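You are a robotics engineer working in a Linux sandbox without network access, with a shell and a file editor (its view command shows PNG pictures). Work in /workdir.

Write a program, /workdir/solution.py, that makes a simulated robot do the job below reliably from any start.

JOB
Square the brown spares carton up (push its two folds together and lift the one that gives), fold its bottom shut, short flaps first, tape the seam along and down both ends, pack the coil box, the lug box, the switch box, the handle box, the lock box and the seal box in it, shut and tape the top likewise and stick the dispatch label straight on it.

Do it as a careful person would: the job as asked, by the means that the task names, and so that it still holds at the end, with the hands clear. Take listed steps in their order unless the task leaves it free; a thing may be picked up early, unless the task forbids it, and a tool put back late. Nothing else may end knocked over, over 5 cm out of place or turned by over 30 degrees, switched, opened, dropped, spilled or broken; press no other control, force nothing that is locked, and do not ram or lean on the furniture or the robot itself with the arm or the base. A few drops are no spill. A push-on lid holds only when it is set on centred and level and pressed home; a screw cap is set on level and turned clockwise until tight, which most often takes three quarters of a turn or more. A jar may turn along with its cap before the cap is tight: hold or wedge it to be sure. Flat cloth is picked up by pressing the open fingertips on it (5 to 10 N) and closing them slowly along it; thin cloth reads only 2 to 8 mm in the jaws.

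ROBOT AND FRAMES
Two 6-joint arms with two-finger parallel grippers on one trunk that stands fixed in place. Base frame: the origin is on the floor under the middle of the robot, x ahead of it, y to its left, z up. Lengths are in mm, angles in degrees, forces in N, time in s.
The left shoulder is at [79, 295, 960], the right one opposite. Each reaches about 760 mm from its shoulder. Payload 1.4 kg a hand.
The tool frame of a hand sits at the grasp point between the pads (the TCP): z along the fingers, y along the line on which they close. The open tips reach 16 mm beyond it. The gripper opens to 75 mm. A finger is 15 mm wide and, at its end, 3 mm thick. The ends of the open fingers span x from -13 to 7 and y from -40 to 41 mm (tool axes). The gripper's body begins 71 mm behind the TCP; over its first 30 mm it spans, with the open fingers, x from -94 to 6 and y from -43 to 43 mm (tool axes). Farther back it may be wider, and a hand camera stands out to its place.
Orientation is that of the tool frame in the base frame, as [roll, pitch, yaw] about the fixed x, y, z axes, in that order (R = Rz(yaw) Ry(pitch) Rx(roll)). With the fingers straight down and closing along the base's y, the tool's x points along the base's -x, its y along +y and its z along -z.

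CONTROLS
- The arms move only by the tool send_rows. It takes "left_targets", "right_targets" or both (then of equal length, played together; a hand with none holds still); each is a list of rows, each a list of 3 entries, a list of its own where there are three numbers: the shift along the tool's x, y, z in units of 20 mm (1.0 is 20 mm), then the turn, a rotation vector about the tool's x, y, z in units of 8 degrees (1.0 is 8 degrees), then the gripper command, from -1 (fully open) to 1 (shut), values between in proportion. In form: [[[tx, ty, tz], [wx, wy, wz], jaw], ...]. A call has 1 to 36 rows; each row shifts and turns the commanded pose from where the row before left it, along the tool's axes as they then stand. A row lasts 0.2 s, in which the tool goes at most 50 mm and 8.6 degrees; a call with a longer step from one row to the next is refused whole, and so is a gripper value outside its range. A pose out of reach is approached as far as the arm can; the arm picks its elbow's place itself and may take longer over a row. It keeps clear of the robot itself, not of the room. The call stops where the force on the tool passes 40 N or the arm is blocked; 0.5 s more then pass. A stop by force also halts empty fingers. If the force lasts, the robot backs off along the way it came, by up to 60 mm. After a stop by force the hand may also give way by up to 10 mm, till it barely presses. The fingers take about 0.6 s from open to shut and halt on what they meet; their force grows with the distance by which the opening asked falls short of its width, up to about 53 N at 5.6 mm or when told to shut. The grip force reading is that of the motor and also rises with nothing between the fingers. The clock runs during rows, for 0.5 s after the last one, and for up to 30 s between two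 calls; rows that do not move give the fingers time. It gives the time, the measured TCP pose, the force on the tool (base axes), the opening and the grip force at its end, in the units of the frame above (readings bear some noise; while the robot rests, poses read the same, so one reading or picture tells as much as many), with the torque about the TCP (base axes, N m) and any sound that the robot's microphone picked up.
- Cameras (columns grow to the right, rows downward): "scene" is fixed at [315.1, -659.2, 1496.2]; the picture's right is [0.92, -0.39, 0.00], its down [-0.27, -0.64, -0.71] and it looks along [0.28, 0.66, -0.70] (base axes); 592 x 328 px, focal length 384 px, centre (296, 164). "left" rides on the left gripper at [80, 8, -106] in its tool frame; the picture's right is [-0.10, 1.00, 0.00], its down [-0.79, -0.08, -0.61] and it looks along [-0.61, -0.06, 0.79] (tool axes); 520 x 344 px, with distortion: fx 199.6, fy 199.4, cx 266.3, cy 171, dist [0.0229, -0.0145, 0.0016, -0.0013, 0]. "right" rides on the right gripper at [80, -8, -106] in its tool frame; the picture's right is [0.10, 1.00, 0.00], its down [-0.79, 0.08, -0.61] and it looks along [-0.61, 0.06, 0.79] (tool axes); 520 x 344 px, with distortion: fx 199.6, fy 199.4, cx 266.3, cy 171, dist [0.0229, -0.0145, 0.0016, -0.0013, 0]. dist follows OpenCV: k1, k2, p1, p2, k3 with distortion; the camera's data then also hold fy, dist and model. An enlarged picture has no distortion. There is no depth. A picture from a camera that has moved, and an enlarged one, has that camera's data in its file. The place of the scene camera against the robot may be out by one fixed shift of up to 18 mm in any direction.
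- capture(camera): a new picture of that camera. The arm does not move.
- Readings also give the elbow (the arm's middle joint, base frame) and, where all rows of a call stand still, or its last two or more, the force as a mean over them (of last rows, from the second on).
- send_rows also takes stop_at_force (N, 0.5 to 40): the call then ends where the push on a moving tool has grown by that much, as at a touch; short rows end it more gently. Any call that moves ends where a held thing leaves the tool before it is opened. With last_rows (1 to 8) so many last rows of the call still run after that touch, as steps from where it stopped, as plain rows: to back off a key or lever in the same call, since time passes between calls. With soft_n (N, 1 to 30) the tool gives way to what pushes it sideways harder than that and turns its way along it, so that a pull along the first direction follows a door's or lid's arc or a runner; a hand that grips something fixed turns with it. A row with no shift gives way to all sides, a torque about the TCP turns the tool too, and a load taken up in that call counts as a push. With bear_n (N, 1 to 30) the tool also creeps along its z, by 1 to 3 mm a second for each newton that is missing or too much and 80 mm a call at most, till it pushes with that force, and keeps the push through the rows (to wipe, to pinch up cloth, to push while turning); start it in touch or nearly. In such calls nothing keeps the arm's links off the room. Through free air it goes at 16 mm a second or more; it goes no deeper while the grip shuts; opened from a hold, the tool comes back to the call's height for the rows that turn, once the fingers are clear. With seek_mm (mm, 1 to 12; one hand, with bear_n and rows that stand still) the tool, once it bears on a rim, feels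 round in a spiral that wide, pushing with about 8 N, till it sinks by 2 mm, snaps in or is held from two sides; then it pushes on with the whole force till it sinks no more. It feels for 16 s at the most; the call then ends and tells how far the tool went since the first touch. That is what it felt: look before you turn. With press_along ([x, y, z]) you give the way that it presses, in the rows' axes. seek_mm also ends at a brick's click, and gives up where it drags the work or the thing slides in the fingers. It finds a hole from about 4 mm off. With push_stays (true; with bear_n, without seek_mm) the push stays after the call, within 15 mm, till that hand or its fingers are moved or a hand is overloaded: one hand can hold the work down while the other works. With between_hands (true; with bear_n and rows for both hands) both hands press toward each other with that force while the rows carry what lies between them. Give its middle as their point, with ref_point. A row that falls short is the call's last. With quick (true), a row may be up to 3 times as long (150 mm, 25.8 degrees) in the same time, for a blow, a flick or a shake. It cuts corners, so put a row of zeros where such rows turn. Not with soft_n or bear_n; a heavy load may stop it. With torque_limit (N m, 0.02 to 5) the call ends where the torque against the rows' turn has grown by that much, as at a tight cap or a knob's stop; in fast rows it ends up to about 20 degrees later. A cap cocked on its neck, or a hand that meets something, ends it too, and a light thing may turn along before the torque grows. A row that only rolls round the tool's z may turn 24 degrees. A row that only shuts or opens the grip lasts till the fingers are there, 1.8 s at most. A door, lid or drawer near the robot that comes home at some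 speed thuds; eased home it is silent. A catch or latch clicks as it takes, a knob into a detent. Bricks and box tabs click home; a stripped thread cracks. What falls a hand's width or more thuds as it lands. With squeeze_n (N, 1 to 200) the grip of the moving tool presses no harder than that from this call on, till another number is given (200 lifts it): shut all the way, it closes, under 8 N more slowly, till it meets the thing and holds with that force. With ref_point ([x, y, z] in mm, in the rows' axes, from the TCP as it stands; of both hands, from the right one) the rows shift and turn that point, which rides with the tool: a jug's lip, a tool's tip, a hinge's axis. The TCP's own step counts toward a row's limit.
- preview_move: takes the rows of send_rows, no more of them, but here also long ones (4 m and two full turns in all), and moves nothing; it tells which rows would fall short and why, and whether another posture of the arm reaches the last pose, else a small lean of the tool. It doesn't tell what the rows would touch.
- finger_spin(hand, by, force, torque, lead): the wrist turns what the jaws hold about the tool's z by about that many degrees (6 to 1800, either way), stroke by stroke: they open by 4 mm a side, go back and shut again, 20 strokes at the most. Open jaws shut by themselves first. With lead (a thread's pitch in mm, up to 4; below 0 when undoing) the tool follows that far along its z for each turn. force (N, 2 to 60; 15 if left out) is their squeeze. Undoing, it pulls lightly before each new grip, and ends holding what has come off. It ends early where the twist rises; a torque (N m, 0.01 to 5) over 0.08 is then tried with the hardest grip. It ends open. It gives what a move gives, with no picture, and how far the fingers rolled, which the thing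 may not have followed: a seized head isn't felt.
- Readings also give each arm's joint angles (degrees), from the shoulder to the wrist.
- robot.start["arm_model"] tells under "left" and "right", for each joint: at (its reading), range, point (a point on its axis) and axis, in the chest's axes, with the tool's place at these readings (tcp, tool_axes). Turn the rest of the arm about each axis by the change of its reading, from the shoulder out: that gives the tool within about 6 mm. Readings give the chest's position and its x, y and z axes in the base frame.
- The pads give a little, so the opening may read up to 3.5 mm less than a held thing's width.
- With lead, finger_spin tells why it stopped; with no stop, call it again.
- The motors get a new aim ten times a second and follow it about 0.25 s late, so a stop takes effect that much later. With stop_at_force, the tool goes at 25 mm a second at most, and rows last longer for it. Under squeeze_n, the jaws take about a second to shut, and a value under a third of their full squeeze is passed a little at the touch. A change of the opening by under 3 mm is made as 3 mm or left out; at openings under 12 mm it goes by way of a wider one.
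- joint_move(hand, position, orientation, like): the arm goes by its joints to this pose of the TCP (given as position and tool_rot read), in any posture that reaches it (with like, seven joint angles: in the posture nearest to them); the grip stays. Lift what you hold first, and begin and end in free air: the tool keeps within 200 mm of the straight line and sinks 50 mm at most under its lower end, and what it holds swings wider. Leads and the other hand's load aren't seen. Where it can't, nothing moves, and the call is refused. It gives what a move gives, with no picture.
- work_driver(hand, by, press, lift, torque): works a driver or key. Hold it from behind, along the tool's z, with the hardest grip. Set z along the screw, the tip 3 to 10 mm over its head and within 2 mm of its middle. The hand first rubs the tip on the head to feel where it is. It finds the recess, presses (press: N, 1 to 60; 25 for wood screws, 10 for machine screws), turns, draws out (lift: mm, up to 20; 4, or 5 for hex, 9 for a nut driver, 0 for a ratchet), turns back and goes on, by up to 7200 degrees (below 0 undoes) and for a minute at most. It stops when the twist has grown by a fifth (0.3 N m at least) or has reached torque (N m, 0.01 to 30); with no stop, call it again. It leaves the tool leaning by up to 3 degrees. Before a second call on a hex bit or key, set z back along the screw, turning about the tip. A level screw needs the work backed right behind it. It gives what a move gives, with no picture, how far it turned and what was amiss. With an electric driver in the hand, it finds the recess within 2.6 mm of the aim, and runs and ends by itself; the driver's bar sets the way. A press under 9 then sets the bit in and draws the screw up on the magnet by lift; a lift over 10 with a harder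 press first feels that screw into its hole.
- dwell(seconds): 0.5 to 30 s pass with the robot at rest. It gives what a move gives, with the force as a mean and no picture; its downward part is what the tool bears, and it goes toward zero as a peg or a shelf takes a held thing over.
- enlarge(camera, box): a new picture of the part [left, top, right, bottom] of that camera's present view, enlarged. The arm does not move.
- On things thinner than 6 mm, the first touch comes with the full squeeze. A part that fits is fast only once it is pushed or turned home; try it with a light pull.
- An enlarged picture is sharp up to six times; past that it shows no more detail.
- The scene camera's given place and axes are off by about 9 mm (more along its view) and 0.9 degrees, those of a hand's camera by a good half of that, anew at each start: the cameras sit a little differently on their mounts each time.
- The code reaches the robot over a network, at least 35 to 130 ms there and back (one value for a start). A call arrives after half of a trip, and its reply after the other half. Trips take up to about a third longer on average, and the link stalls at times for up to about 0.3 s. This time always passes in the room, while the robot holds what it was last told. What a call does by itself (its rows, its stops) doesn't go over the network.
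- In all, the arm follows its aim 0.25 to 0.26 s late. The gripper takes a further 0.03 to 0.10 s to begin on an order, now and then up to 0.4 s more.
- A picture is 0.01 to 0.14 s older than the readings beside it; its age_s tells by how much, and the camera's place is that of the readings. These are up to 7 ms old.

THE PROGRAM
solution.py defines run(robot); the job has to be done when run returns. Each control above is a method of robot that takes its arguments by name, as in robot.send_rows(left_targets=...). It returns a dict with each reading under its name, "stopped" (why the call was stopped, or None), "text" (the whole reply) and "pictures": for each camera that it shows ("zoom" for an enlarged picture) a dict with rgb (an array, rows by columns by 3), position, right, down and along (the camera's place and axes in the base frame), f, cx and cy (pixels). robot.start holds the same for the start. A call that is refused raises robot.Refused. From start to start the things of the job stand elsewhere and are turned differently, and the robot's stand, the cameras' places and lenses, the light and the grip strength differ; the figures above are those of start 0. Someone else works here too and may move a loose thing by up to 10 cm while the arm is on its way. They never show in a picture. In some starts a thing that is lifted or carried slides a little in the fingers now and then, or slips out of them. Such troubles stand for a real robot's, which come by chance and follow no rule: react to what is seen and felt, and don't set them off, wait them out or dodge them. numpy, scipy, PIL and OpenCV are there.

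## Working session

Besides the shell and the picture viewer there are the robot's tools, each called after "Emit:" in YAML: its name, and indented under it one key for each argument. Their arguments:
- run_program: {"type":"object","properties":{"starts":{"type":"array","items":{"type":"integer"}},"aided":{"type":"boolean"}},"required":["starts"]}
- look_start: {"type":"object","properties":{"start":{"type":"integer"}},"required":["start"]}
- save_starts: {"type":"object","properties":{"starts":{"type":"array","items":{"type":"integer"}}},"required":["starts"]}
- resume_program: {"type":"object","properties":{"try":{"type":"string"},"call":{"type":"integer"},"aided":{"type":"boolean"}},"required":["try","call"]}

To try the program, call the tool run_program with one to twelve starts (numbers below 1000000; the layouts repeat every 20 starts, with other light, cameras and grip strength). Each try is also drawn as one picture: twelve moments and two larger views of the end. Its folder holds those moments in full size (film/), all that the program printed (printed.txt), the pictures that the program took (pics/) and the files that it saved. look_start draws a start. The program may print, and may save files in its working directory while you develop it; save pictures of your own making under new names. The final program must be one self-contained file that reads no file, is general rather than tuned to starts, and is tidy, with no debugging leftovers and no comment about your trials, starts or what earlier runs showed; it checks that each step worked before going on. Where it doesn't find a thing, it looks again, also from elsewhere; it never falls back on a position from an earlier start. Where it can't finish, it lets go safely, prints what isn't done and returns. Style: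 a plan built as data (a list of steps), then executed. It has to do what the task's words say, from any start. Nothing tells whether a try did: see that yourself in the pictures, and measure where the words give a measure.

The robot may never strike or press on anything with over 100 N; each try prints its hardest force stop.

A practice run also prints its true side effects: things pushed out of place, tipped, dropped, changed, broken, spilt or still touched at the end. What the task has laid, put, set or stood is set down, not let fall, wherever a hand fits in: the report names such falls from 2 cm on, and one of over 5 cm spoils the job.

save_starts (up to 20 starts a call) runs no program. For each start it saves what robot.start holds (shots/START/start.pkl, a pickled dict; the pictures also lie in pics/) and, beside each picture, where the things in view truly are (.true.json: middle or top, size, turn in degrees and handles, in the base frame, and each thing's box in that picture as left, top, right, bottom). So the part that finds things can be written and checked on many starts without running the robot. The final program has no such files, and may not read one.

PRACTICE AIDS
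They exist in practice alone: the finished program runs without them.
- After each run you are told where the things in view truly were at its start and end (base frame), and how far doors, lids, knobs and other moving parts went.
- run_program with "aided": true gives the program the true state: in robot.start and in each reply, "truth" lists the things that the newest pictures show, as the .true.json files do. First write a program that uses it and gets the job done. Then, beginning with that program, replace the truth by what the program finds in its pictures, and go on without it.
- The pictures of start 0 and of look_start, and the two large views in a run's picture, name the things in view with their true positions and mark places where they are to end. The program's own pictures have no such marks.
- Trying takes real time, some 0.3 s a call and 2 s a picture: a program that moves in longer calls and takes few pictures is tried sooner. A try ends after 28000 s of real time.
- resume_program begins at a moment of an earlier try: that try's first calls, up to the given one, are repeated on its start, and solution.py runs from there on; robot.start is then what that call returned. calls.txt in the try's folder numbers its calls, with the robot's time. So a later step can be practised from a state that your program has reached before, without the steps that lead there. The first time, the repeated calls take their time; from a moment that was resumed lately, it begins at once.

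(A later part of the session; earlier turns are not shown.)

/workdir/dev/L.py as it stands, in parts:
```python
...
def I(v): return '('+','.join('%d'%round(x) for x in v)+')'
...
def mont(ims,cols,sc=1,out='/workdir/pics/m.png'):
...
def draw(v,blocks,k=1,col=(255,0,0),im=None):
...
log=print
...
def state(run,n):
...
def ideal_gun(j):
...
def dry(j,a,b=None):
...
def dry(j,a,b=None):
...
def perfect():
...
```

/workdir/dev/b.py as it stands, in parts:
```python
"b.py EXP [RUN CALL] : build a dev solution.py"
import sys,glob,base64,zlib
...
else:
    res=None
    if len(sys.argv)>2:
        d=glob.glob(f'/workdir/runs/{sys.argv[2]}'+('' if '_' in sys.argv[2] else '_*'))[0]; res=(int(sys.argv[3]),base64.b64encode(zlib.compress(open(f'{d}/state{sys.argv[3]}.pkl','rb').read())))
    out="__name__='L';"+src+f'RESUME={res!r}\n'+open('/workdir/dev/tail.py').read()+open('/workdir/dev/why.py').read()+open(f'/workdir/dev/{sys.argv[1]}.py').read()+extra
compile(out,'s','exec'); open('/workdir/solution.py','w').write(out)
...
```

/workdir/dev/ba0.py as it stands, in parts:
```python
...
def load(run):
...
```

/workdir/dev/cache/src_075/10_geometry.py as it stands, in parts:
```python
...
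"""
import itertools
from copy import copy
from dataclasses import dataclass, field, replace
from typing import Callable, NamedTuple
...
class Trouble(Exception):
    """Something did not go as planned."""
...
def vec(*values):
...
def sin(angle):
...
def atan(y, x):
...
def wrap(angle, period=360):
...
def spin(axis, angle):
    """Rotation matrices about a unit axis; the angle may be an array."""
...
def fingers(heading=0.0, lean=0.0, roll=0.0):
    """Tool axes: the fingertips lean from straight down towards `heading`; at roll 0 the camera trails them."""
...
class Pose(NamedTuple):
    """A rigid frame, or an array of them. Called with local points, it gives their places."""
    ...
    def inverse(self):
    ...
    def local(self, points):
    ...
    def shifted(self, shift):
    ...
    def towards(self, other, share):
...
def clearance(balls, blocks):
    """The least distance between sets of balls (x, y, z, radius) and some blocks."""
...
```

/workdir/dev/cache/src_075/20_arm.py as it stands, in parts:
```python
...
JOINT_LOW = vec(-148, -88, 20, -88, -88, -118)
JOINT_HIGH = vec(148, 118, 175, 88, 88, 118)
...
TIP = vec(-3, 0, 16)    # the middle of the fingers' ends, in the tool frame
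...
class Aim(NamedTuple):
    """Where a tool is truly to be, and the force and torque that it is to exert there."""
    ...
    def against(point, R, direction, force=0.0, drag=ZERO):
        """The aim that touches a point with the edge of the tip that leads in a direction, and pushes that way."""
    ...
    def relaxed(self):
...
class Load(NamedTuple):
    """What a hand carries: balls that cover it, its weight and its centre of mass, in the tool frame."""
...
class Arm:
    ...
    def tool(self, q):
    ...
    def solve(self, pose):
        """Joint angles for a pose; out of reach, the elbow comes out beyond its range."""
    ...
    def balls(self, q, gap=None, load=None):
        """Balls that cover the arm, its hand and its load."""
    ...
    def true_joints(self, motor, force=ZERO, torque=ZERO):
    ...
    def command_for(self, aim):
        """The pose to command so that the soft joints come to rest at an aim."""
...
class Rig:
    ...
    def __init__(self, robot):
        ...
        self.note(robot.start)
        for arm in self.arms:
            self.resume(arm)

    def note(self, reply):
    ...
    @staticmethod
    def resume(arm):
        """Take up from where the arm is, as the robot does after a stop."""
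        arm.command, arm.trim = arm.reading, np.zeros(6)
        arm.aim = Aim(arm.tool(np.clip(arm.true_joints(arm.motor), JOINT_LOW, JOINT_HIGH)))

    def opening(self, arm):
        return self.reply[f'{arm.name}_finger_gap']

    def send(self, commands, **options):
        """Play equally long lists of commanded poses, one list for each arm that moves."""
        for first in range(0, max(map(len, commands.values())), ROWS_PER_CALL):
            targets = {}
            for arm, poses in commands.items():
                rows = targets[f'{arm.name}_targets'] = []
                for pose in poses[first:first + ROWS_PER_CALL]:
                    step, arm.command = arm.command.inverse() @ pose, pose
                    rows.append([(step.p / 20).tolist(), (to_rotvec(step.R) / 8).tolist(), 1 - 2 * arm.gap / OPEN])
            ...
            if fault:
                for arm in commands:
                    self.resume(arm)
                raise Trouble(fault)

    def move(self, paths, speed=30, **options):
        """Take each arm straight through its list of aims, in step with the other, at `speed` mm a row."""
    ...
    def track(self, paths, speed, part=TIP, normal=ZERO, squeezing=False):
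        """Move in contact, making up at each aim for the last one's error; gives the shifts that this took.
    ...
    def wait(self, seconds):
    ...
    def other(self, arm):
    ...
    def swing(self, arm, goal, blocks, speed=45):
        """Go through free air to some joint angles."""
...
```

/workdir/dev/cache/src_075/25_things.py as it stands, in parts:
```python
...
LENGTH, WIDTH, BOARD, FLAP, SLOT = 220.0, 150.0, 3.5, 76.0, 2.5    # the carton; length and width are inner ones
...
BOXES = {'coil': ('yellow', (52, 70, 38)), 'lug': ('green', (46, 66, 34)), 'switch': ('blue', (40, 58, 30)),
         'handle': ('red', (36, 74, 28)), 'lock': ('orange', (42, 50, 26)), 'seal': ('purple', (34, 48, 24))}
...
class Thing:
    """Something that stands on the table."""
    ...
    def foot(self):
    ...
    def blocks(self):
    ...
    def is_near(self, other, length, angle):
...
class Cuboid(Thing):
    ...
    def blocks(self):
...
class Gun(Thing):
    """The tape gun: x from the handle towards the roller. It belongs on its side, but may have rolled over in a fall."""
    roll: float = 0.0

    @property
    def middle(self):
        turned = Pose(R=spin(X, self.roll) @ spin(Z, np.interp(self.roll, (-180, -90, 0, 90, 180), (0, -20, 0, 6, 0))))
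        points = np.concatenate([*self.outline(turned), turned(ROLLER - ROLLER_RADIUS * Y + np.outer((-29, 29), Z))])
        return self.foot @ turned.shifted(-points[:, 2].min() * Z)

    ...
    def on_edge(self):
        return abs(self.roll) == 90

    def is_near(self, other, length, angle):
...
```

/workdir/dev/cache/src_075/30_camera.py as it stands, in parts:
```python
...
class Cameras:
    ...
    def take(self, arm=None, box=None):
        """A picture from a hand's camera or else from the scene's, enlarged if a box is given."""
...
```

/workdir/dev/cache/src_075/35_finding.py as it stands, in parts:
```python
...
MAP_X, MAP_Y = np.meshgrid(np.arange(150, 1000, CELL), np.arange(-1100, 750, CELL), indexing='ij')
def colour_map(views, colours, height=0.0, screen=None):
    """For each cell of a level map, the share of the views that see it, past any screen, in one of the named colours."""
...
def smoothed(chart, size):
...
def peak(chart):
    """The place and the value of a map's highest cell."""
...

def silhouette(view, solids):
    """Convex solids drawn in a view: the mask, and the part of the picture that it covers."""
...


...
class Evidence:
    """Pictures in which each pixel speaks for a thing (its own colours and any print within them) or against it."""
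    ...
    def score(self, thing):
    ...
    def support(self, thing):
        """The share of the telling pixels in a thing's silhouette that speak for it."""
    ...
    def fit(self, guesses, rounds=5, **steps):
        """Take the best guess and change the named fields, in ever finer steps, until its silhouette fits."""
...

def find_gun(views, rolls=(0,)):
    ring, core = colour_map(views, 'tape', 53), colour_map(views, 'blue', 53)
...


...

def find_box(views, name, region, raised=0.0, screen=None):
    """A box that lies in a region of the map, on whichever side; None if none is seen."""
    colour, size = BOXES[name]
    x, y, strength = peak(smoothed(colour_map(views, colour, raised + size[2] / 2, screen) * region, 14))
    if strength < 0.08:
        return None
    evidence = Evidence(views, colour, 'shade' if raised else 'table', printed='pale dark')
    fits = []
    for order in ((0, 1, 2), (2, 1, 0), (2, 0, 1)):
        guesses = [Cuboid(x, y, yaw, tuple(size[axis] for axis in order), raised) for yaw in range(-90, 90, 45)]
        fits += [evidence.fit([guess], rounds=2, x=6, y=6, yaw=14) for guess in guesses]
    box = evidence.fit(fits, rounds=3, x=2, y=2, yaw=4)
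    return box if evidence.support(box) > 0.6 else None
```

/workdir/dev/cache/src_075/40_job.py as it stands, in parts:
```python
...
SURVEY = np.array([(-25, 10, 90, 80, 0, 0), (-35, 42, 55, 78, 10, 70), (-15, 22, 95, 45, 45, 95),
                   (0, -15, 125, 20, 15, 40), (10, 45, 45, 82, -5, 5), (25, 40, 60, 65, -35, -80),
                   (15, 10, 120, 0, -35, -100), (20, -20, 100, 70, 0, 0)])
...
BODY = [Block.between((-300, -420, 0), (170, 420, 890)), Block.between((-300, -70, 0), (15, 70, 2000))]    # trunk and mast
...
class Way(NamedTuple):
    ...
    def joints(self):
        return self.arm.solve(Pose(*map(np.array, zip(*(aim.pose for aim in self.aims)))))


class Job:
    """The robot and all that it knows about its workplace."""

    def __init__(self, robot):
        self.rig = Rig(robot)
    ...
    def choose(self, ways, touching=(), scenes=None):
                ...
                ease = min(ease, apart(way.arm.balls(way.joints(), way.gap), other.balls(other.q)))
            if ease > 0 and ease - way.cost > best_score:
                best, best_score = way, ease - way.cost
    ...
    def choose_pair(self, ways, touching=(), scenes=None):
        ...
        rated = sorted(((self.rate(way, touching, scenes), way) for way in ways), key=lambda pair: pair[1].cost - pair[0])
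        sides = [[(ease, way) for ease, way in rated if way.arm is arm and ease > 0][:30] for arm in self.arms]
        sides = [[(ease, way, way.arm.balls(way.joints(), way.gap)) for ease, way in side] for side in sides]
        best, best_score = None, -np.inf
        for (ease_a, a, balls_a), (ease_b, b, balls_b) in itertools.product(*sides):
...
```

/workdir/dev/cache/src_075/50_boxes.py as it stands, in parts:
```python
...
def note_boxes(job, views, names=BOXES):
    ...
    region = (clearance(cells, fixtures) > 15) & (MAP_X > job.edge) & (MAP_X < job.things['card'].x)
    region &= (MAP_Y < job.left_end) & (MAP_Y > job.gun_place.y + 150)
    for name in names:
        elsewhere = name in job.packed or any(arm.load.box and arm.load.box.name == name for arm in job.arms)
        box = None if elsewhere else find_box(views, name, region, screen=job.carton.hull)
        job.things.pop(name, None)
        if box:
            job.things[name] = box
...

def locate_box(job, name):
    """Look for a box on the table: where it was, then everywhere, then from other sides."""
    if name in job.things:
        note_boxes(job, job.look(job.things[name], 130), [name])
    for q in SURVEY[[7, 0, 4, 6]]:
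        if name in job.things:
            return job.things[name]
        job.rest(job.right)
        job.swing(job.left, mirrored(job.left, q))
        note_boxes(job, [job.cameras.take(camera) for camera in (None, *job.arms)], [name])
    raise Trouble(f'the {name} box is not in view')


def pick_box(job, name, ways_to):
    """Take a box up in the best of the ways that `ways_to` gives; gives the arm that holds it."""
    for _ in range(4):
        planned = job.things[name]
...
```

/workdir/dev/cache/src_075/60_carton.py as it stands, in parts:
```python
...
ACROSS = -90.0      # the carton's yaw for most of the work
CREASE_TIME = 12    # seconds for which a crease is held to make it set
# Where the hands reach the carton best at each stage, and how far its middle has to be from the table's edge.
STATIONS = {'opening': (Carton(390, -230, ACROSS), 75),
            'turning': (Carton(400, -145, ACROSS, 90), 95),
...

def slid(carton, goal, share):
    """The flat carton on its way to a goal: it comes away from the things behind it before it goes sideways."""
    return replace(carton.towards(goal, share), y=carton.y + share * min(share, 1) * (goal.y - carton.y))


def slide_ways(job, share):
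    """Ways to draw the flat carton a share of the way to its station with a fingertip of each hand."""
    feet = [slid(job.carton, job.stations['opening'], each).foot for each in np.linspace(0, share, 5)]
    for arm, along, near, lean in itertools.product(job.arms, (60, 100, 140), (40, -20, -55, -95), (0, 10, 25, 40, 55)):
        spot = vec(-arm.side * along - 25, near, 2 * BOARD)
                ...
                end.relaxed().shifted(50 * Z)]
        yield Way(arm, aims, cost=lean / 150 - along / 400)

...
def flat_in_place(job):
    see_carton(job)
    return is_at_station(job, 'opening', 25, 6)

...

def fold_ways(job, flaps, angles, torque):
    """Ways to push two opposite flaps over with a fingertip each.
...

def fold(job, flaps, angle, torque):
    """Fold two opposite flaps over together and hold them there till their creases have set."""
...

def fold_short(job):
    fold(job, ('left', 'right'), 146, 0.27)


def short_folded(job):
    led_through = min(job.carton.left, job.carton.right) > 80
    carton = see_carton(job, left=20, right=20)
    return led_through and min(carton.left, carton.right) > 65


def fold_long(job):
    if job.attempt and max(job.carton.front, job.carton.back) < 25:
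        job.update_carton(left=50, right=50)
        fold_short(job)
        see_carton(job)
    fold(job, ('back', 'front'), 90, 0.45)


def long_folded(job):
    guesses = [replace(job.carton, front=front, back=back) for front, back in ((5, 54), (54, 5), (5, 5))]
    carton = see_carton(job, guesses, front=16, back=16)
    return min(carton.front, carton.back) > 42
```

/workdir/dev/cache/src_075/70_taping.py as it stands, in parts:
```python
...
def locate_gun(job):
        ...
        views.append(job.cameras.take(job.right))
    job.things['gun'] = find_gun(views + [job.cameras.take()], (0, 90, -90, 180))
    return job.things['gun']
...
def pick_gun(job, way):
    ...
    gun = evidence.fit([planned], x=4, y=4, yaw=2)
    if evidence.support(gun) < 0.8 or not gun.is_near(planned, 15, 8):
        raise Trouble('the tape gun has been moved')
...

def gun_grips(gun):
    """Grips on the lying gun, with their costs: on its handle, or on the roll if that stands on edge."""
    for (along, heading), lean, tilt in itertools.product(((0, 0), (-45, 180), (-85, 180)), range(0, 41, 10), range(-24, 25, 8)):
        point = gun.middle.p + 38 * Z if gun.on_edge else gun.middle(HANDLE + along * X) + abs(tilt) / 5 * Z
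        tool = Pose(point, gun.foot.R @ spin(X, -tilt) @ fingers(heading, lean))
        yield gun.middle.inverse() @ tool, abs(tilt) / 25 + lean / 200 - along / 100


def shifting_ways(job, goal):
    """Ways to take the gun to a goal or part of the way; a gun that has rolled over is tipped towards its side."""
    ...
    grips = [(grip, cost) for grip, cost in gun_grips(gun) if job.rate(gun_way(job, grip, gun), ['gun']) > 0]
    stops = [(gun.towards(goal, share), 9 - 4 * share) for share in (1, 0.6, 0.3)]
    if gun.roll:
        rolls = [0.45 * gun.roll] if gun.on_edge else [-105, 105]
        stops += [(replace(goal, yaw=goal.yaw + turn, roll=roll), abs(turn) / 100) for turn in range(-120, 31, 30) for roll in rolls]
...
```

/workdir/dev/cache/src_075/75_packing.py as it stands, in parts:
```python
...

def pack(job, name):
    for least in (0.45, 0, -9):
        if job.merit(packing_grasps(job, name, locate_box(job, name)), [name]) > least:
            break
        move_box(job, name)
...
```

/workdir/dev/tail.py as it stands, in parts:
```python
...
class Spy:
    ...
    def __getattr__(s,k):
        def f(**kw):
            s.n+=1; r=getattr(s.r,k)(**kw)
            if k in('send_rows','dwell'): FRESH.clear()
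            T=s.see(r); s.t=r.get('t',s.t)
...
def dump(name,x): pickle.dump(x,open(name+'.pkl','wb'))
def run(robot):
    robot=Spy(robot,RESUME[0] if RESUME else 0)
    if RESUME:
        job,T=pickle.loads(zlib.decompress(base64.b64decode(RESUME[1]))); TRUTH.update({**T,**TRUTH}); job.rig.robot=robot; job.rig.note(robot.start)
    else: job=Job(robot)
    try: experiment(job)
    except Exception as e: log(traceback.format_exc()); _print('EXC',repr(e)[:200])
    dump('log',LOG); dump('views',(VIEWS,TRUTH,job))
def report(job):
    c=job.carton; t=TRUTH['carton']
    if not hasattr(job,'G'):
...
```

```bash
cd /workdir/dev; cat > y_.py <<'E'
from ed import *
# --- resync after a fault
redef("    def resume(arm):", '''
    def resume(arm):
        """Take up from where the arm is."""
        arm.command, arm.trim = arm.reading, np.zeros(6)
        arm.aim = Aim(arm.tool(np.clip(arm.true_joints(arm.motor), JOINT_LOW, JOINT_HIGH)))

    def reset(self, arm):
        """Relax an arm where it is. Rows go from the robot's last command, which is not known after a fault."""
        self.resume(arm)
        pose = arm.command_for(arm.aim)
        turn = Rotation.from_matrix(pose.R).as_euler('xyz', degrees=True)
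        with suppress(self.robot.Refused):
            self.note(self.robot.joint_move(hand=arm.name, position=pose.p.tolist(), orientation=turn.tolist(),
                                            like=self.reply[f'{arm.name}_joint angles']))
            arm.command = arm.reading if self.reply['stopped'] else pose
''')
sub("""                for arm in commands:
                    self.resume(arm)
""","""                for arm in self.arms:
                    self.reset(arm)
""")
sub("import itertools\n","import itertools\nfrom contextlib import suppress\n")
# --- commanded poses keep off the trunk
sub('''        return self.arm.solve(Pose(*map(np.array, zip(*(aim.pose for aim in self.aims)))))
''','''        return self.arm.solve(Pose(*map(np.array, zip(*(aim.pose for aim in self.aims)))))

    def is_allowed(self):
        """Whether the poses to be commanded, which lie beyond the aims that push, also keep off the robot's body."""
        commands = (self.arm.command_for(aim) for aim in self.aims if aim.force.any())
        return all(clearance(self.arm.balls(self.arm.solve(pose), self.gap, Load()), BODY) > -5 for pose in commands)
''')
sub("if ease > 0 and ease - way.cost > best_score:","if ease > 0 and ease - way.cost > best_score and way.is_allowed():")
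sub("""        sides = [[(ease, way) for ease, way in rated if way.arm is arm and ease > 0][:30] for arm in self.arms]
        sides = [[(ease, way, way.arm.balls(way.joints(), way.gap)) for ease, way in side] for side in sides]
""","""        sides = [list(itertools.islice(((ease, way, arm.balls(way.joints(), way.gap)) for ease, way in rated
                                        if way.arm is arm and ease > 0 and way.is_allowed()), 30)) for arm in self.arms]
""")
# --- slide
redef("def slid(", '''
def slid(carton, goal, share):
    """The flat carton on its way to a goal: it comes away from the things behind it before it goes sideways."""
    y = carton.y + share * min(share, 1) * (goal.y - carton.y)
    return replace(carton.towards(goal, share), y=y, yaw=carton.towards(goal, min(share, 1)).yaw)
''')
sub("(60, 100, 140), (40, -20, -55, -95)","(60, 90, 115, 140), (40, -20, -55, -95)")
sub("cost=lean / 150 - along / 400)","cost=lean / 150 + abs(abs(spot[0]) - 120) / 150)")
sub("is_at_station(job, 'opening', 25, 6)","is_at_station(job, 'opening', 25, 6 + job.attempt)")
# --- folding
redef("def fold_ways(", '''
class Push(NamedTuple):
    """A fingertip's push on a flap: the flap's angle, the distance from its crease, and the force."""
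    angle: float
    reach: float
    force: np.ndarray


def turning_pushes(carton, name, angle, torque):
    """Pushes that fold a flap over. They lag behind its turn, so as not to drive the fingertip down to the crease."""
    angles = np.linspace(getattr(carton, name), angle, 6)
    reaches, lags = np.interp(angles, (30, 90), (63, 55)), np.interp(angles, (30, 90), (20, 0))
    forces = 1000 * torque / reaches * (angles > angles[0]) * (0.6 if angles[0] > 30 else 1)
    return [Push(each, reach, force * carton.flap(name, each - lag).R[:, 1])
            for each, reach, lag, force in zip(angles, reaches, lags, forces)]


def fold_ways(job, arm, name, pushes):
    """Ways for a fingertip to give a flap some pushes."""
    upright = job.carton.flap(name, 0).R
    flaps = [job.carton.flap(name, push.angle) for push in pushes]
    for toe, lean, roll, straighten in itertools.product(range(-75, 76, 25), (25, 38, 50, 62), range(-90, 91, 45), (0, 28)):
        start, aims = fingers(atan(upright[1, 1], upright[0, 1]) + toe, lean, roll), []
        for flap, push in zip(flaps, pushes):
            R = spin(upright[:, 0], -straighten * (push.angle / pushes[-1].angle) ** 3) @ start
            aims.append(Aim.against(flap((0, -BOARD / 2, push.reach)), R, flap.R[:, 1], drag=push.force))
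        yield Way(arm, [aims[0].shifted(-25 * flaps[0].R[:, 1])] + aims, cost=abs(toe) / 300 + abs(lean - 50) / 200, note=name)
''')
redef("def fold(", '''
def fold(job, **pushes):
    """Give two opposite flaps their pushes, and hold the last ones till the creases have set."""
    carton, rig = job.carton, job.rig
    scenes = [replace(carton, **{name: push.angle for name, push in zip(pushes, stage)}).blocks()
              for stage in zip(*pushes.values())]
    ways = [way for name in pushes
            for way in fold_ways(job, job.left if name in ('left', 'back') else job.right, name, pushes[name])]
    pair = needed(job.choose_pair(ways, ['carton'], scenes[:1] + scenes), 'reach the flaps')
    job.begin(*pair)
    rig.track({way.arm: way.aims[1:] + way.aims[-1:] for way in pair}, 7)
    rig.wait(CREASE_TIME)
    paths = {}
    for arm, aims, _, _, name in pair:
        angle = pushes[name][-1].angle
        wanted, felt = (atan(*carton.flap(name, 0).local(pose(TIP))[1:]) for pose in (aims[-1].pose, arm.pose))
        job.update_carton(**{name: SPRING_BACK * (angle + felt - wanted)})
        back = [aim.relaxed() for aim, push in zip(aims[1:], pushes[name]) if angle / 2 < push.angle < angle][::-1]
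        paths[arm] = back + [back[-1].shifted(-45 * back[-1].pose.R[:, 2])]
    rig.move(paths, 9)
''')
sub("CREASE_TIME = 12    # seconds for which a crease is held to make it set\n","CREASE_TIME = 12    # seconds for which a crease is held to make it set\nSPRING_BACK = 0.6   # the share of its fold that a crease keeps then\n")
redef("def fold_short(", '''
def fold_short(job):
    job.update_carton(**dict.fromkeys(('left', 'right'), min(job.carton.left, job.carton.right, 70)))
    fold(job, **{name: turning_pushes(job.carton, name, 146, 0.27) for name in ('left', 'right')})
''')
redef("def short_folded(", '''
def short_folded(job):
    """Whether the short flaps lie low enough not to catch the long ones, which is felt better than seen."""
    led_through = min(job.carton.left, job.carton.right) > 83 - 2 * job.attempt
    log('   felt',job.carton.left,job.carton.right)
    carton = see_carton(job, [replace(job.carton, left=10), replace(job.carton, right=10)], left=20, right=20)
    return led_through and min(carton.left, carton.right) > 45
''')
redef("def fold_long(", '''
def fold_long(job):
    """Fold one flap while a fingertip low on the other backs the carton up; then hold it down and fold the other."""
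    if job.attempt and max(job.carton.front, job.carton.back) < 25:
        job.update_carton(left=50, right=50)
        fold_short(job)
        see_carton(job)
    job.update_carton(left=88, right=88, front=min(job.carton.front, 55), back=min(job.carton.back, 55))
    first, second = ('back', 'front') if job.carton.back > job.carton.front + 15 else ('front', 'back')
    leading, following = (turning_pushes(job.carton, name, 90, 0.42) for name in (first, second))
    waiting = [Push(following[0].angle, np.interp(push.angle, (50, 90), (42, 63)), -0.8 * push.force * (1, 1, 0))
               for push in leading]
    holding = [leading[-1]._replace(force=-13 * Z - 0.7 * push.force * (1, 1, 0)) for push in following]
    fold(job, **{first: leading + holding, second: waiting + following})
''')
# --- boxes
redef("def find_box(", '''
def find_box(views, name, region, raised=0.0, screen=None):
    """A box that lies in a region of the map, on whichever side; None if none is seen."""
    colour, size = BOXES[name]
    chart = smoothed(colour_map(views, colour, raised + size[2] / 2, screen) * region, 14)
    evidence = Evidence(views, colour, 'shade' if raised else 'table', printed='pale dark')
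    shapes = [tuple(size[axis] for axis in order) for order in ((0, 1, 2), (2, 1, 0), (2, 0, 1))]
    while chart.max() > 0.06:
        x, y, _ = peak(chart)
        fits = [evidence.fit([Cuboid(x, y, yaw, shape, raised)], rounds=2, x=6, y=6, yaw=14)
                for shape in shapes for yaw in range(-90, 90, 45)]
        box = evidence.fit(fits, rounds=3, x=2, y=2, yaw=4)
        if evidence.support(box) > 0.6 and region.flat[remoteness(box).argmin()]:
            return box
        chart *= remoteness(Thing(x, y)) > 60
    return None
''')
sub('''def silhouette(view, solids):''','''def remoteness(thing):
    """How far each cell of the map is from a thing."""
    return np.hypot(MAP_X - thing.x, MAP_Y - thing.y)


def silhouette(view, solids):''')
sub("(MAP_Y < job.left_end)","(MAP_Y < job.left_end - 5)")
sub("""        box = None if elsewhere else find_box(views, name, region, screen=job.carton.hull)
        job.things.pop(name, None)
""","""        likelihood = 1 + (remoteness(job.things.pop(name)) < 130) if name in job.things else 1
        box = None if elsewhere else find_box(views, name, likelihood * region, screen=job.carton.hull)
""")
redef("def locate_box(", '''
def locate_box(job, name):
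    """Look for a box on the table: where it was, unless that has failed before, and then from other sides."""
    if name in job.things:
        note_boxes(job, job.look(job.things[name], 130), [name])
    views = []
    for q in SURVEY[[7, 0, 4, 6]]:
        if name not in job.things:
            job.rest(job.right)
            job.swing(job.left, mirrored(job.left, q))
            views += [job.cameras.take(camera) for camera in (None, *job.arms)]
            note_boxes(job, views, [name])
    if name not in job.things:
        raise Trouble(f'the {name} box is not in view')
    return job.things[name]
'''.replace(', unless that has failed before,',','))
sub('''def pack(job, name):
''','''def pack(job, name):
    if job.attempt > 1:
        job.things.pop(name, None)    # look for it afresh
''')
# --- gun propped up
sub('''    roll: float = 0.0

    @property
    def middle(self):
        turned = Pose(R=spin(X, self.roll) @''','''    roll: float = 0.0
    rise: float = 0.0    # how far something props its handle up

    @property
    def middle(self):
        turned = Pose(R=spin(Y, self.rise) @ spin(X, self.roll) @''')
sub("return abs(self.roll) == 90","return abs(sin(self.roll)) > 0.7")
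E
python3 y_.py; python3 - <<'E' | cut -c1-170
exec(open('L.py').read())
perfect()
for run,n,a,b in(('075_start39',202,7,10),('075_start38',840,26,29),('075_start49',97,2,3),('075_start37',108,2,3)):
    j=state(run,n); t=time.time(); dry(j,a,b); print(time.time()-t,j.carton.front,j.carton.left)
E
```

```text
7 fold the short bottom flaps
   way l  cost0.00 margin(48,49,51,55,54,46,31) q4 =99 table=182 own(61,45,49,43,30,28,13) sep=226
   way r  cost0.08 margin(21,27,34,43,48,53,54) q4 =99 table=180 own(65,42,51,35,25,11,9) sep=392
8 turn the carton for taping its bottom
   way l  cost0.00 margin(61,62,62,62,68,57,44,30,15,15,15,13) q6 =99 table=183 own(56,33,33,33,33,33,33,33,33,33,33,56) sep=159
   way r  cost0.18 margin(44,42,42,45,55,52,46,32,14,19,19,10) q4 =99 table=161 own(24,1,1,1,1,1,1,1,1,1,1,24) sep=412
9 fold the long bottom flaps
   way l  cost0.17 margin(53,54,54,54,54,54,53,53,55,55,55,54,51) q3 =99 table=224 own(36,28,28,28,30,33,37,37,41,45,47,46,45) sep=224
   way r  cost0.00 margin(42,44,45,47,48,49,49,49,49,49,49,49,49) q5 =99 table=207 own(66,43,47,50,48,41,29,29,29,29,29,29,29) sep=368
8.333879709243774 54.000000000000064 88
26 fold the short top flaps
   way l  cost0.00 margin(40,41,42,46,50,55,45) q5 =99 table=107 own(61,45,49,43,31,28,13) sep=322
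   way r  cost0.00 margin(25,31,38,41,46,49,49) q6 =99 table=107 own(61,45,49,43,31,28,13) sep=325
27 turn the carton for taping its top
   way l  cost0.00 margin(51,52,52,50,56,58,46,30,13,13,13,12) q6 =99 table=106 own(56,32,32,32,32,32,32,32,32,32,32,56) sep=190
   way r  cost0.10 margin(11,10,10,17,27,35,25,19,18,18,18,10) q4 gun=95 table=12 own(39,15,15,15,15,15,15,15,15,15,15,39) sep=389
28 fold the long top flaps
   way l  cost0.14 margin(29,30,30,30,30,30,30,30,30,32,33,34,34) q3 =99 table=96 own(65,41,41,41,42,42,44,44,50,52,49,34,25) sep=335
   way r  cost0.00 margin(42,44,46,46,47,46,45,45,45,45,45,45,45) q5 =99 table=133 own(66,43,47,50,48,41,29,29,29,29,29,29,29) sep=392
8.820978164672852 54.000000000000064 88
2 slide the flat carton into reach
   way l  cost0.30 margin(29,32,32,32,46,61,70,65,65,65,67) q3 handle=82 table=34 own(93,43,43,43,44,45,59,80,80,80,121) sep=194
   way r  cost0.03 margin(24,32,32,32,41,49,57,47,47,47,50) q4 =99 table=57 own(95,45,45,45,45,45,45,47,47,47,96) sep=439
1.0456173419952393 0.0 0.0
2 slide the flat carton into reach
   way l  cost0.30 margin(27,30,30,30,49,63,69,70,70,70,71) q3 seal=86 table=34 own(91,43,43,43,44,45,50,77,77,77,115) sep=209
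   way r  cost0.30 margin(59,61,61,61,73,57,42,28,28,28,31) q3 card=54 table=34 own(71,21,21,21,25,40,47,78,78,78,116) sep=415
0.6514415740966797 0.0 0.0
```

```bash
cd /workdir/dev; cat > y_.py <<'E'
from ed import *
redef("def find_gun(", '''
def find_gun(views, may_have_fallen=False):
    ring, core = colour_map(views, 'tape', 53), colour_map(views, 'blue', 53)
    spots = [peak(smoothed(core, 16) * smoothed(ring, 36) * smoothed(ring + core, 30) ** 2)[:2],
             peak(smoothed(ring, 25) ** 2 * smoothed(core, 80))[:2]]
    attitudes = [(0, 0)] + [(180, 0), *itertools.product((90, -90), (0, 40))] * may_have_fallen
    evidence = Evidence(views, 'tape blue', 'table')
    fits = [evidence.fit([Gun(*spot, yaw + turn, *attitude) for turn in range(0, 90, 6)], rounds=2, x=10, y=10, yaw=5)
            for spot, attitude, yaw in itertools.product(spots, attitudes, range(-180, 180, 90))]
    gun = max(fits, key=lambda fit: evidence.score(fit) * (1 - 0.03 * bool(fit.roll) - 0.01 * bool(fit.rise)))
    gun = evidence.fit([gun], x=4, y=4, yaw=2, **dict.fromkeys(['roll', 'rise'] * bool(gun.rise), 6))
    if evidence.support(gun) < 0.8:
        raise Trouble('the tape gun is not in view')
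    return gun
''')
sub("find_gun(views + [job.cameras.take()], (0, 90, -90, 180))","find_gun(views + [job.cameras.take()], may_have_fallen=True)")
redef("def gun_grips(", '''
def gun_grips(gun):
    """Grips on the lying gun, with their costs: on its handle, or on the roll if that stands on edge."""
    R = gun.foot.R @ spin(spin(Y, gun.rise) @ X, wrap(gun.roll, 90))
    for (along, heading), lean, tilt in itertools.product(((0, 0), (-45, 180), (-85, 180)), range(0, 41, 10), range(-24, 25, 8)):
        tool = R @ spin(X, -tilt) @ fingers(heading, lean)
        point = gun.middle.p - 38 * tool[:, 2] if gun.on_edge else gun.middle(HANDLE + along * X) + abs(tilt) / 5 * Z
        yield gun.middle.inverse() @ Pose(point, tool), abs(tilt) / 25 + lean / 200 - along / 100
''')
sub("stops = [(gun.towards(goal, share), 9 - 4 * share) for share in (1, 0.6, 0.3)]","""unpropped = replace(gun, roll=90 * round(gun.roll / 90), rise=0)
    stops = [(unpropped.towards(goal, share), 9 - 4 * share) for share in (1, 0.6, 0.3)]""")
sub("rolls = [0.45 * gun.roll]","rolls = [0.45 * unpropped.roll]")
sub("if evidence.support(gun) < 0.8 or not gun.is_near(planned, 15, 8):","if evidence.support(gun) < 0.8 or not gun.is_near(planned, *vec(15, 8) * (1 + job.attempt / 2)):")
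E
python3 y_.py; python3 - <<'E' | cut -c1-170
exec(open('L.py').read())
perfect(); WHY=0
for g in(Gun(652,-274,171,68,56),Gun(652,-274,171,112,56),Gun(652,-274,171,-68,45),Gun(652,-274,171,-112,45)):
    j=state('075_start47',274); j.right.load=Load(); j.things['gun']=g; ideal_gun(j)
    try:
        for k in range(3):
            shift_gun(j,handy_place(j)); print(j.things['gun'])
            if not j.things['gun'].on_edge: break
    except Trouble as e: print(e)
    print()
E
cat gdry.py | head -20
```

```text
Gun(x=np.float64(504.0), y=np.float64(-524.5), yaw=np.float64(62.5), roll=40.5, rise=0.0)

Gun(x=np.float64(504.0), y=np.float64(-524.5), yaw=np.float64(62.5), roll=40.5, rise=0.0)

there is no way to move the tape gun

Gun(x=np.float64(504.0), y=np.float64(-524.5), yaw=np.float64(-87.5), roll=-40.5, rise=0.0)

import L,traceback
from L import *
L.WHY=0; perfect(); rng=np.random.default_rng(int(sys.argv[1]))
for k in range(16):
    j=state('072_start23',305); ideal_gun(j); ideal_boxes(j); j.right.load=Load(); j.rest()
    while 1:
        g=Gun(rng.uniform(j.edge+70,560),rng.uniform(-620,-400),rng.uniform(-180,180),(0,90,-90,180)[k%4]) if k or sys.argv[1]=='1' else Gun(503,-500,134,-90)
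        if g.room(j.obstacles())>0: break
    j.things['gun']=g; out=[I((g.x,g.y,g.yaw,g.roll))]; t=time.time(); goal=handy_place(j)
    try:
        for _ in range(6):
            if j.things['gun'].is_near(goal,5,5): out.append('ok'); break
            shift_gun(j,goal); g=j.things['gun']; g=j.things['gun']=replace(g,roll=90*round(g.roll/90)); out.append(I((g.x,g.y,g.yaw,g.roll))); j.rest()
    except Trouble as e: out.append(str(e)+' '+traceback.extract_tb(e.__traceback__)[2].name)
    print(*out,'%ds'%(time.time()-t),flush=True)
```

```bash
cd /workdir/dev; python3 - <<'E'
s=open('b.py').read()
a=s.index("    res=None"); b=s.index('    out="__name__')
s=s[:a]+'''    res={}
    import re
    for spec in sys.argv[2:]:   # RUN:CALL[:STOP[:FROM]]
        run,n,*more=spec.split(':'); d='/workdir/runs/'+run
        t=float(re.search(rf'CHECKPOINT {n} .*t (\\S+)',open(d+'/log.txt').read())[1])
        res[t]=(int(n),base64.b64encode(zlib.compress(open(f'{d}/state{n}.pkl','rb').read())),*map(int,more))
'''+s[b:]
open('b.py','w').write(s.replace('"b.py EXP [RUN CALL]','"b.py EXP [RUN:CALL[:STOP[:FROM]]]...'))
s=open('tail.py').read()
s=s.replace('''def run(robot):
''','''def run(robot):
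    global RESUME,STOP,FROM
    if RESUME:
        RESUME=RESUME[min(RESUME,key=lambda t:abs(t-robot.start['t']))]
        if len(RESUME)>2: STOP=RESUME[2]
        if len(RESUME)>3: FROM=RESUME[3]
''')
s=s.replace("if k in('send_rows','dwell'): FRESH.clear()","if k in('send_rows','dwell','joint_move'): FRESH.clear()")
s=s.replace("dump('log',LOG); dump('views',(VIEWS,TRUTH,job))","""dump('log',LOG)
    for v in VIEWS: v.rgb=cv2.imencode('.jpg',v.rgb,[cv2.IMWRITE_JPEG_QUALITY,93,cv2.IMWRITE_JPEG_SAMPLING_FACTOR,cv2.IMWRITE_JPEG_SAMPLING_FACTOR_444])[1]; v.free=cv2.imencode('.png',np.uint8(v.free))[1]; v.hsv=None
    for k in range(0,len(VIEWS),250): dump('views%d'%(k//250),(VIEWS[k:k+250],TRUTH,job))""")
s+='''
_reset=Rig.reset
def _rs(s,arm):
    p=arm.reading.p; F=s.reply[arm.name+'_ft_force']; t=s.robot.t; n=len(LOG); _reset(s,arm)
    log('   reset',arm.name,'refused'*(n==len(LOG)),'dt %.1f'%(s.robot.t-t),'moved',I(arm.reading.p-p),'F',I(F),I(s.reply[arm.name+'_ft_force']),s.reply['stopped'] or '')
Rig.reset=_rs
_checkpoint=checkpoint
def checkpoint(job,tag=''):
    _checkpoint(job,tag)
    if max(norm(a.pose.p-a.aim.pose.p) for a in job.arms)>13: show(job.rig,'   hands off')
'''
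open('tail.py','w').write(s)
open('L.py','a').write('''
def loadviews(run,a=0,b=9999):
    V=[]
    for f in sorted(glob.glob(f'/workdir/runs/{run}/views?.pkl')):
        W,T,j=pickle.load(open(f,'rb')); V+=[v for v in W if a<=v.n<=b]
    for v in V: v.rgb=cv2.imdecode(v.rgb,1); v.free=cv2.imdecode(v.free,0)>0; v.balance({getattr(k,'name',0):g for k,g in j.cameras.gains.items()}.get(getattr(v.arm,'name',0),1))
    return V,T,j
''')
E
python3 -c "import cv2;print(cv2.IMWRITE_JPEG_SAMPLING_FACTOR_444)"; ls -la ../runs/075_start39/state202.pkl; python3 b.py go 075_start39:202:10 075_start47:274:15 WHY=1; ls -la ../solution.py
```

```text
1118481
-rw-r--r-- 1 agent agent 1667409 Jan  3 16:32 ../runs/075_start39/state202.pkl
smoke ok send_rows
-rw-r--r-- 1 agent agent 3362262 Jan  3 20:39 ../solution.py
```

Emit:
resume_program:
  try: "075_start39"
  call: 202
  aided: true

```text
start 39: the program ran to its end; ended at 527 s after 64 calls; force stops 0; side effects: none; picture: runs/076_start39/film.png
truly, at the start (base frame, mm): brown spares carton middle [412.0, -77.0, 742.0], turned -75.0 degrees; coil box middle [507.0, 230.0, 759.0], turned 13.0 degrees; brown spares carton inside top [369.0, -88.0, 818.0], turned -75.0 degrees; lug box middle [433.0, 352.0, 757.0], turned 109.0 degrees; switch box middle [623.0, 252.0, 755.0], turned -62.0 degrees; handle box middle [352.0, 271.0, 754.0], turned -2.0 degrees; lock box middle [515.0, 114.0, 753.0], turned -55.0 degrees; seal box middle [368.0, 113.0, 752.0], turned 112.0 degrees; dispatch label middle [630.0, 122.0, 815.0], turned -92.0 degrees; brown spares carton left bottom flap middle [321.0, -64.0, 748.0], turned to 0.0 degrees (shut 90.0, open 0.0); brown spares carton front bottom flap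 middle [326.0, -99.0, 742.0], turned to 0.0 degrees (shut 90.0, open 0.0); brown spares carton left wall middle [403.0, -43.0, 748.0], turned to 2.0 degrees (shut 90.0, open 0.0); brown spares carton back bottom flap middle [364.0, -244.0, 751.0], turned to 0.0 degrees (shut 90.0, open 0.0); brown spares carton left top flap middle [485.0, -21.0, 748.0], turned to 0.0 degrees (shut 90.0, open 0.0); brown spares carton back wall middle [450.0, -222.0, 751.0], turned to 178.0 degrees (shut 90.0, open 0.0); brown spares carton front top flap middle [498.0, -54.0, 742.0], turned to 0.0 degrees (shut 90.0, open 0.0)
truly, at the end (base frame, mm): brown spares carton middle [388.0, -205.0, 866.0], turned -32.0 degrees; coil box middle [507.0, 230.0, 759.0], turned 13.0 degrees; brown spares carton inside top [428.0, -140.0, 911.0], turned -32.0 degrees; lug box middle [433.0, 352.0, 757.0], turned 109.0 degrees; switch box middle [623.0, 252.0, 755.0], turned -62.0 degrees; handle box middle [352.0, 271.0, 754.0], turned -2.0 degrees; lock box middle [422.0, 247.0, 753.0], turned -99.0 degrees; seal box middle [371.0, 174.0, 752.0], turned -40.0 degrees; dispatch label middle [630.0, 122.0, 815.0], turned -92.0 degrees; brown spares carton front bottom flap middle [404.0, -179.0, 940.0], turned to 53.3 degrees (shut 90.0, open 0.0); brown spares carton left bottom flap middle [368.0, -104.0, 912.0], turned to 92.2 degrees (shut 90.0, open 0.0); brown spares carton left wall middle [337.0, -82.0, 866.0], turned to 87.4 degrees (shut 90.0, open 0.0); brown spares carton back bottom flap middle [459.0, -104.0, 940.0], turned to 53.2 degrees (shut 90.0, open 0.0); brown spares carton right bottom flap middle [494.0, -179.0, 914.0], turned to 89.6 degrees (shut 90.0, open 0.0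); brown spares carton front top flap middle [388.0, -204.0, 778.0], turned to 1.5 degrees (shut 90.0, open 0.0); brown spares carton right wall middle [526.0, -201.0, 866.0], turned to 87.4 degrees (shut 90.0, open 0.0)
truly, parts that move: brown spares carton left bottom flap turns from 90 (shut) to 0 (open) degrees: 0 at the start, 0 to 152 on the way, 92.2 at the end; brown spares carton front bottom flap turns from 90 (shut) to 0 (open) degrees: 0 at the start, -0.5 to 90.4 on the way, 53.3 at the end; brown spares carton left wall turns from 90 (shut) to 0 (open) degrees: 2 at the start, 2 to 135 on the way, 87.4 at the end; brown spares carton back bottom flap turns from 90 (shut) to 0 (open) degrees: 0 at the start, -0.3 to 90.3 on the way, 53.2 at the end; brown spares carton left top flap turns from 90 (shut) to 0 (open) degrees: 0 at the start, 0 to 0 on the way, 0 at the end; brown spares carton back wall turns from 90 (shut) to 0 (open) degrees: 178 at the start, 45 to 178 on the way, 92.6 at the end; brown spares carton front top flap turns from 90 (shut) to 0 (open) degrees: 0 at the start, 0 to 6.3 on the way, 1.5 at the end; brown spares carton back top flap turns from 90 (shut) to 0 (open) degrees: 0 at the start, -0.3 to 3.6 on the way, 1.6 at the end
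```

Emit:
resume_program:
  try: "075_start47"
  call: 274
  aided: true

```text
start 47: the program ran to its end; ended at 686 s after 102 calls; force stops 0; side effects: none; picture: runs/077_start47/film.png
truly, at the start (base frame, mm): brown spares carton middle [430.0, -90.0, 742.0], turned -90.0 degrees; coil box middle [488.0, 293.0, 759.0], turned -1.0 degrees; brown spares carton inside top [385.0, -90.0, 818.0], turned -90.0 degrees; lug box middle [342.0, 326.0, 757.0], turned 164.0 degrees; switch box middle [434.0, 60.0, 755.0], turned 12.0 degrees; handle box middle [275.0, 266.0, 754.0], turned -1.0 degrees; lock box middle [288.0, 160.0, 753.0], turned 34.0 degrees; seal box middle [414.0, 139.0, 752.0], turned 17.0 degrees; dispatch label middle [590.0, 130.0, 815.0], turned -90.0 degrees; brown spares carton left bottom flap middle [345.0, -55.0, 748.0], turned to 0.0 degrees (shut 90.0, open 0.0); brown spares carton front bottom flap middle [341.0, -90.0, 742.0], turned to 0.0 degrees (shut 90.0, open 0.0); brown spares carton left wall middle [430.0, -55.0, 748.0], turned to 2.0 degrees (shut 90.0, open 0.0); brown spares carton back bottom flap middle [341.0, -240.0, 751.0], turned to 0.0 degrees (shut 90.0, open 0.0); brown spares carton right bottom flap middle [345.0, -275.0, 744.0], turned to -0.0 degrees (shut 90.0, open 0.0); brown spares carton back wall middle [430.0, -240.0, 751.0], turned to 178.0 degrees (shut 90.0, open 0.0); brown spares carton left top flap middle [515.0, -55.0, 748.0], turned to 0.0 degrees (shut 90.0, open 0.0)
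truly, at the end (base frame, mm): brown spares carton middle [381.0, -207.0, 866.0], turned -33.0 degrees; coil box middle [488.0, 293.0, 759.0], turned -1.0 degrees; brown spares carton inside top [423.0, -143.0, 911.0], turned -33.0 degrees; lug box middle [342.0, 326.0, 757.0], turned 164.0 degrees; switch box middle [378.0, 225.0, 755.0], turned -1.0 degrees; handle box middle [275.0, 266.0, 754.0], turned -1.0 degrees; lock box middle [288.0, 160.0, 753.0], turned 34.0 degrees; seal box middle [414.0, 139.0, 752.0], turned 17.0 degrees; dispatch label middle [590.0, 130.0, 815.0], turned -90.0 degrees; brown spares carton front bottom flap middle [402.0, -175.0, 917.0], turned to 90.4 degrees (shut 90.0, open 0.0); brown spares carton left bottom flap middle [363.0, -105.0, 911.0], turned to 93.1 degrees (shut 90.0, open 0.0); brown spares carton left wall middle [331.0, -83.0, 866.0], turned to 88.1 degrees (shut 90.0, open 0.0); brown spares carton back bottom flap middle [448.0, -113.0, 917.0], turned to 90.3 degrees (shut 90.0, open 0.0); brown spares carton right bottom flap middle [487.0, -184.0, 913.0], turned to 90.8 degrees (shut 90.0, open 0.0); brown spares carton front top flap middle [381.0, -207.0, 778.0], turned to 1.3 degrees (shut 90.0, open 0.0); brown spares carton right wall middle [518.0, -206.0, 866.0], turned to 88.1 degrees (shut 90.0, open 0.0)
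truly, parts that move: brown spares carton left bottom flap turns from 90 (shut) to 0 (open) degrees: 0 at the start, 0 to 154 on the way, 93.1 at the end; brown spares carton front bottom flap turns from 90 (shut) to 0 (open) degrees: 0 at the start, 0 to 90.4 on the way, 90.4 at the end; brown spares carton left wall turns from 90 (shut) to 0 (open) degrees: 2 at the start, 2 to 101.3 on the way, 88.1 at the end; brown spares carton back bottom flap turns from 90 (shut) to 0 (open) degrees: 0 at the start, 0 to 90.4 on the way, 90.3 at the end; brown spares carton right bottom flap turns from 90 (shut) to 0 (open) degrees: -0 at the start, -0 to 143.4 on the way, 90.8 at the end; brown spares carton back wall turns from 90 (shut) to 0 (open) degrees: 178 at the start, 45 to 178 on the way, 91.9 at the end; brown spares carton left top flap turns from 90 (shut) to 0 (open) degrees: 0 at the start, 0 to 0 on the way, 0 at the end; brown spares carton right wall turns from 90 (shut) to 0 (open) degrees: 2 at the start, 2 to 135 on the way, 88.1 at the end
FAILED 13 tape the right end of the bottom
```

```bash
cd /workdir/dev; grep -v "tint\|   way\|CHECK\|PRINT" ../runs/076_start39/log.txt | cut -c1-170; grep -v "tint\|   way\|CHECK\|PRINT\|seen" ../runs/077_start47/log.txt | cut -c1-170 | head -24; python3 - <<'E' | sed 's/ [lr]b=[0-9.]*//g' | cut -c1-150
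exec(open('L.py').read())
flaps('076_start39',245,260)
V,T,j=loadviews('077_start47',295,335); print([(v.n,getattr(v.arm,'name','s')) for v in V]); print(j.things['gun'],T['blue tape gun'])
mont([draw(v,j.things['gun'].blocks()) for v in V[:6]],3,.8)
E
```

```text
== 7 fold the short bottom flaps  #202
    wait #213 l(410,-62,885) e(-6,12,-9) F(-1,-1,2) g0 r(411,-229,886) e(0,-11,-3) F(-1,2,1) g0 ft=1 lb=152 lw=87 c(340,-143,866) -88 90
   felt 89.9961399189806 90.14423742408287
   seen (413,-146,-88) corner 92  (0,80,0,95) | true ft=1 lb=92 lw=87 rb=89 c(340,-143,866) -88 90
== 8 turn the carton for taping its bottom  #220
   seen (423,-143,-33) corner 92  (0,80,0,95) | true ft=1 lb=92 lw=87 rb=89 c(388,-205,866) -32 90
== 9 fold the long bottom flaps  #240
    wait #259 l(437,-109,931) e(-5,-6,1) F(0,-1,8) g0 r(405,-171,928) e(0,-1,-12) F(2,0,10) g0 bb=90 fb=90 ft=4 lb=92 lw=87 rb=90 c(387,-206,866) -32 90
   seen (423,-140,-32) corner 92  (54,88,56,88) | true bb=53 fb=53 ft=1 lb=92 lw=87 rb=89 c(388,-205,866) -32 90
FINISHED real 174 s
== 13 tape the right end of the bottom  #274
  !! 279 541.2 {'stopped': 'stopped in row 1 (right hand): the held thing left the tool; the commanded pose is now the measured one', 'heard': 'thud'}
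   reset left  dt 0.8 moved (0,0,0) F (0,1,0) (0,-1,0) 
   reset right  dt 0.8 moved (0,2,19) F (0,0,1) (0,0,-1) 
   EXC act Trouble('stopped in row 1 (right hand): the held thing left the tool; the commanded pose is now the measured one') #281 ['tape', 'begin', 'settle', 'move', 'se
   NOT OK
== 13 tape the right end of the bottom AGAIN 1 #312
   EXC act TypeError("can't multiply sequence by non-int of type 'numpy.bool'") #319 ['tape', 'fetch_gun', 'locate_gun', 'find_gun', 'fit', 'score', '<genexpr>', 'covered
   NOT OK
== 13 tape the right end of the bottom AGAIN 2 #332
   EXC act TypeError("can't multiply sequence by non-int of type 'numpy.bool'") #341 ['tape', 'fetch_gun', 'locate_gun', 'find_gun', 'fit', 'score', '<genexpr>', 'covered
   NOT OK
== 13 tape the right end of the bottom AGAIN 3 #354
   EXC act TypeError("can't multiply sequence by non-int of type 'numpy.bool'") #363 ['tape', 'fetch_gun', 'locate_gun', 'find_gun', 'fit', 'score', '<genexpr>', 'covered
   NOT OK
FAILED
245 l(484,-38,968)(-2,0,0) r(365,-240,990)(-1,0,-1) bt=1.9 lw=87.4 ('(388,-205,866)', -32, 90)
246 l(471,-59,963)(-1,1,0) r(376,-217,991)(0,0,0) bt=1.9 lw=87.4 ('(388,-205,866)', -32, 90)
247 l(467,-61,968)(3,4,1) r(390,-198,995)(-3,-5,2) bb=5.7 bt=1.4 fb=15.0 lw=87.4 ('(388,-204,868)', -32, 91)
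248 l(467,-61,970)(2,3,0) r(399,-186,985)(-3,-4,3) bb=5.8 bt=3.6 fb=29.7 lw=87.4 ('(389,-203,866)', -32, 90)
249 l(466,-61,971)(0,3,1) r(409,-172,969)(-2,-1,6) bb=5.5 bt=2.8 fb=50.4 lw=87.4 ('(389,-203,866)', -32, 90)
250 l(466,-61,980)(2,0,1) r(411,-170,947)(0,2,5) bb=1.5 fb=71.9 ft=5.3 lw=87.4 ('(386,-207,866)', -32, 90)
251 l(472,-55,987)(-3,1,-1) r(408,-173,928)(0,1,8) bb=1.3 fb=90.4 ft=6.3 lw=87.4 ('(386,-208,866)', -32, 90)
252 l(470,-57,984)(-3,2,-1) r(407,-172,927)(0,1,14) bb=1.3 fb=90.4 ft=6.2 lw=87.4 ('(386,-208,866)', -32, 90)
253 l(460,-82,999)(4,4,1) r(408,-170,927)(-3,-5,13) bb=15.3 fb=90.4 ft=6.0 lw=87.4 ('(386,-208,866)', -32, 90)
254 l(451,-96,989)(5,3,5) r(408,-170,928)(-2,-5,12) bb=32.7 fb=90.4 ft=6.0 lw=87.4 ('(386,-208,866)', -32, 90)
255 l(442,-110,971)(4,-1,5) r(408,-170,928)(-1,-3,10) bb=55.9 fb=90.4 ft=5.5 lw=87.4 ('(386,-207,866)', -32, 90)
256 l(438,-110,943)(0,0,4) r(409,-168,928)(0,-1,10) bb=81.4 fb=90.4 ft=4.5 lw=87.4 ('(387,-206,866)', -32, 90)
257 l(441,-107,934)(-1,-1,8) r(409,-170,928)(1,1,9) bb=90.3 fb=90.4 ft=4.5 lw=87.4 ('(387,-206,866)', -32, 90)
258 l(441,-107,934)(-2,-1,8) r(408,-170,928)(1,2,9) bb=90.3 fb=90.4 ft=4.5 lw=87.4 ('(387,-206,866)', -32, 90)
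259 l(441,-107,934)(0,-1,8) r(408,-170,928)(2,0,10) bb=90.3 fb=90.4 ft=4.5 lw=87.4 ('(387,-206,866)', -32, 90)
260 l(450,-70,984)(3,0,0) r(387,-202,992)(-1,0,0) bb=53.2 bt=1.6 fb=53.3 lw=87.4 ('(388,-205,866)', -32, 90)
[(310, 's'), (311, 'left'), (312, 'right'), (314, 'right'), (316, 'right'), (318, 'right'), (319, 's'), (322, 's'), (323, 'left'), (324, 'right'), (32Traceback (most recent call last):
  File "<stdin>", line 3, in <module>
KeyError: 'gun'
```

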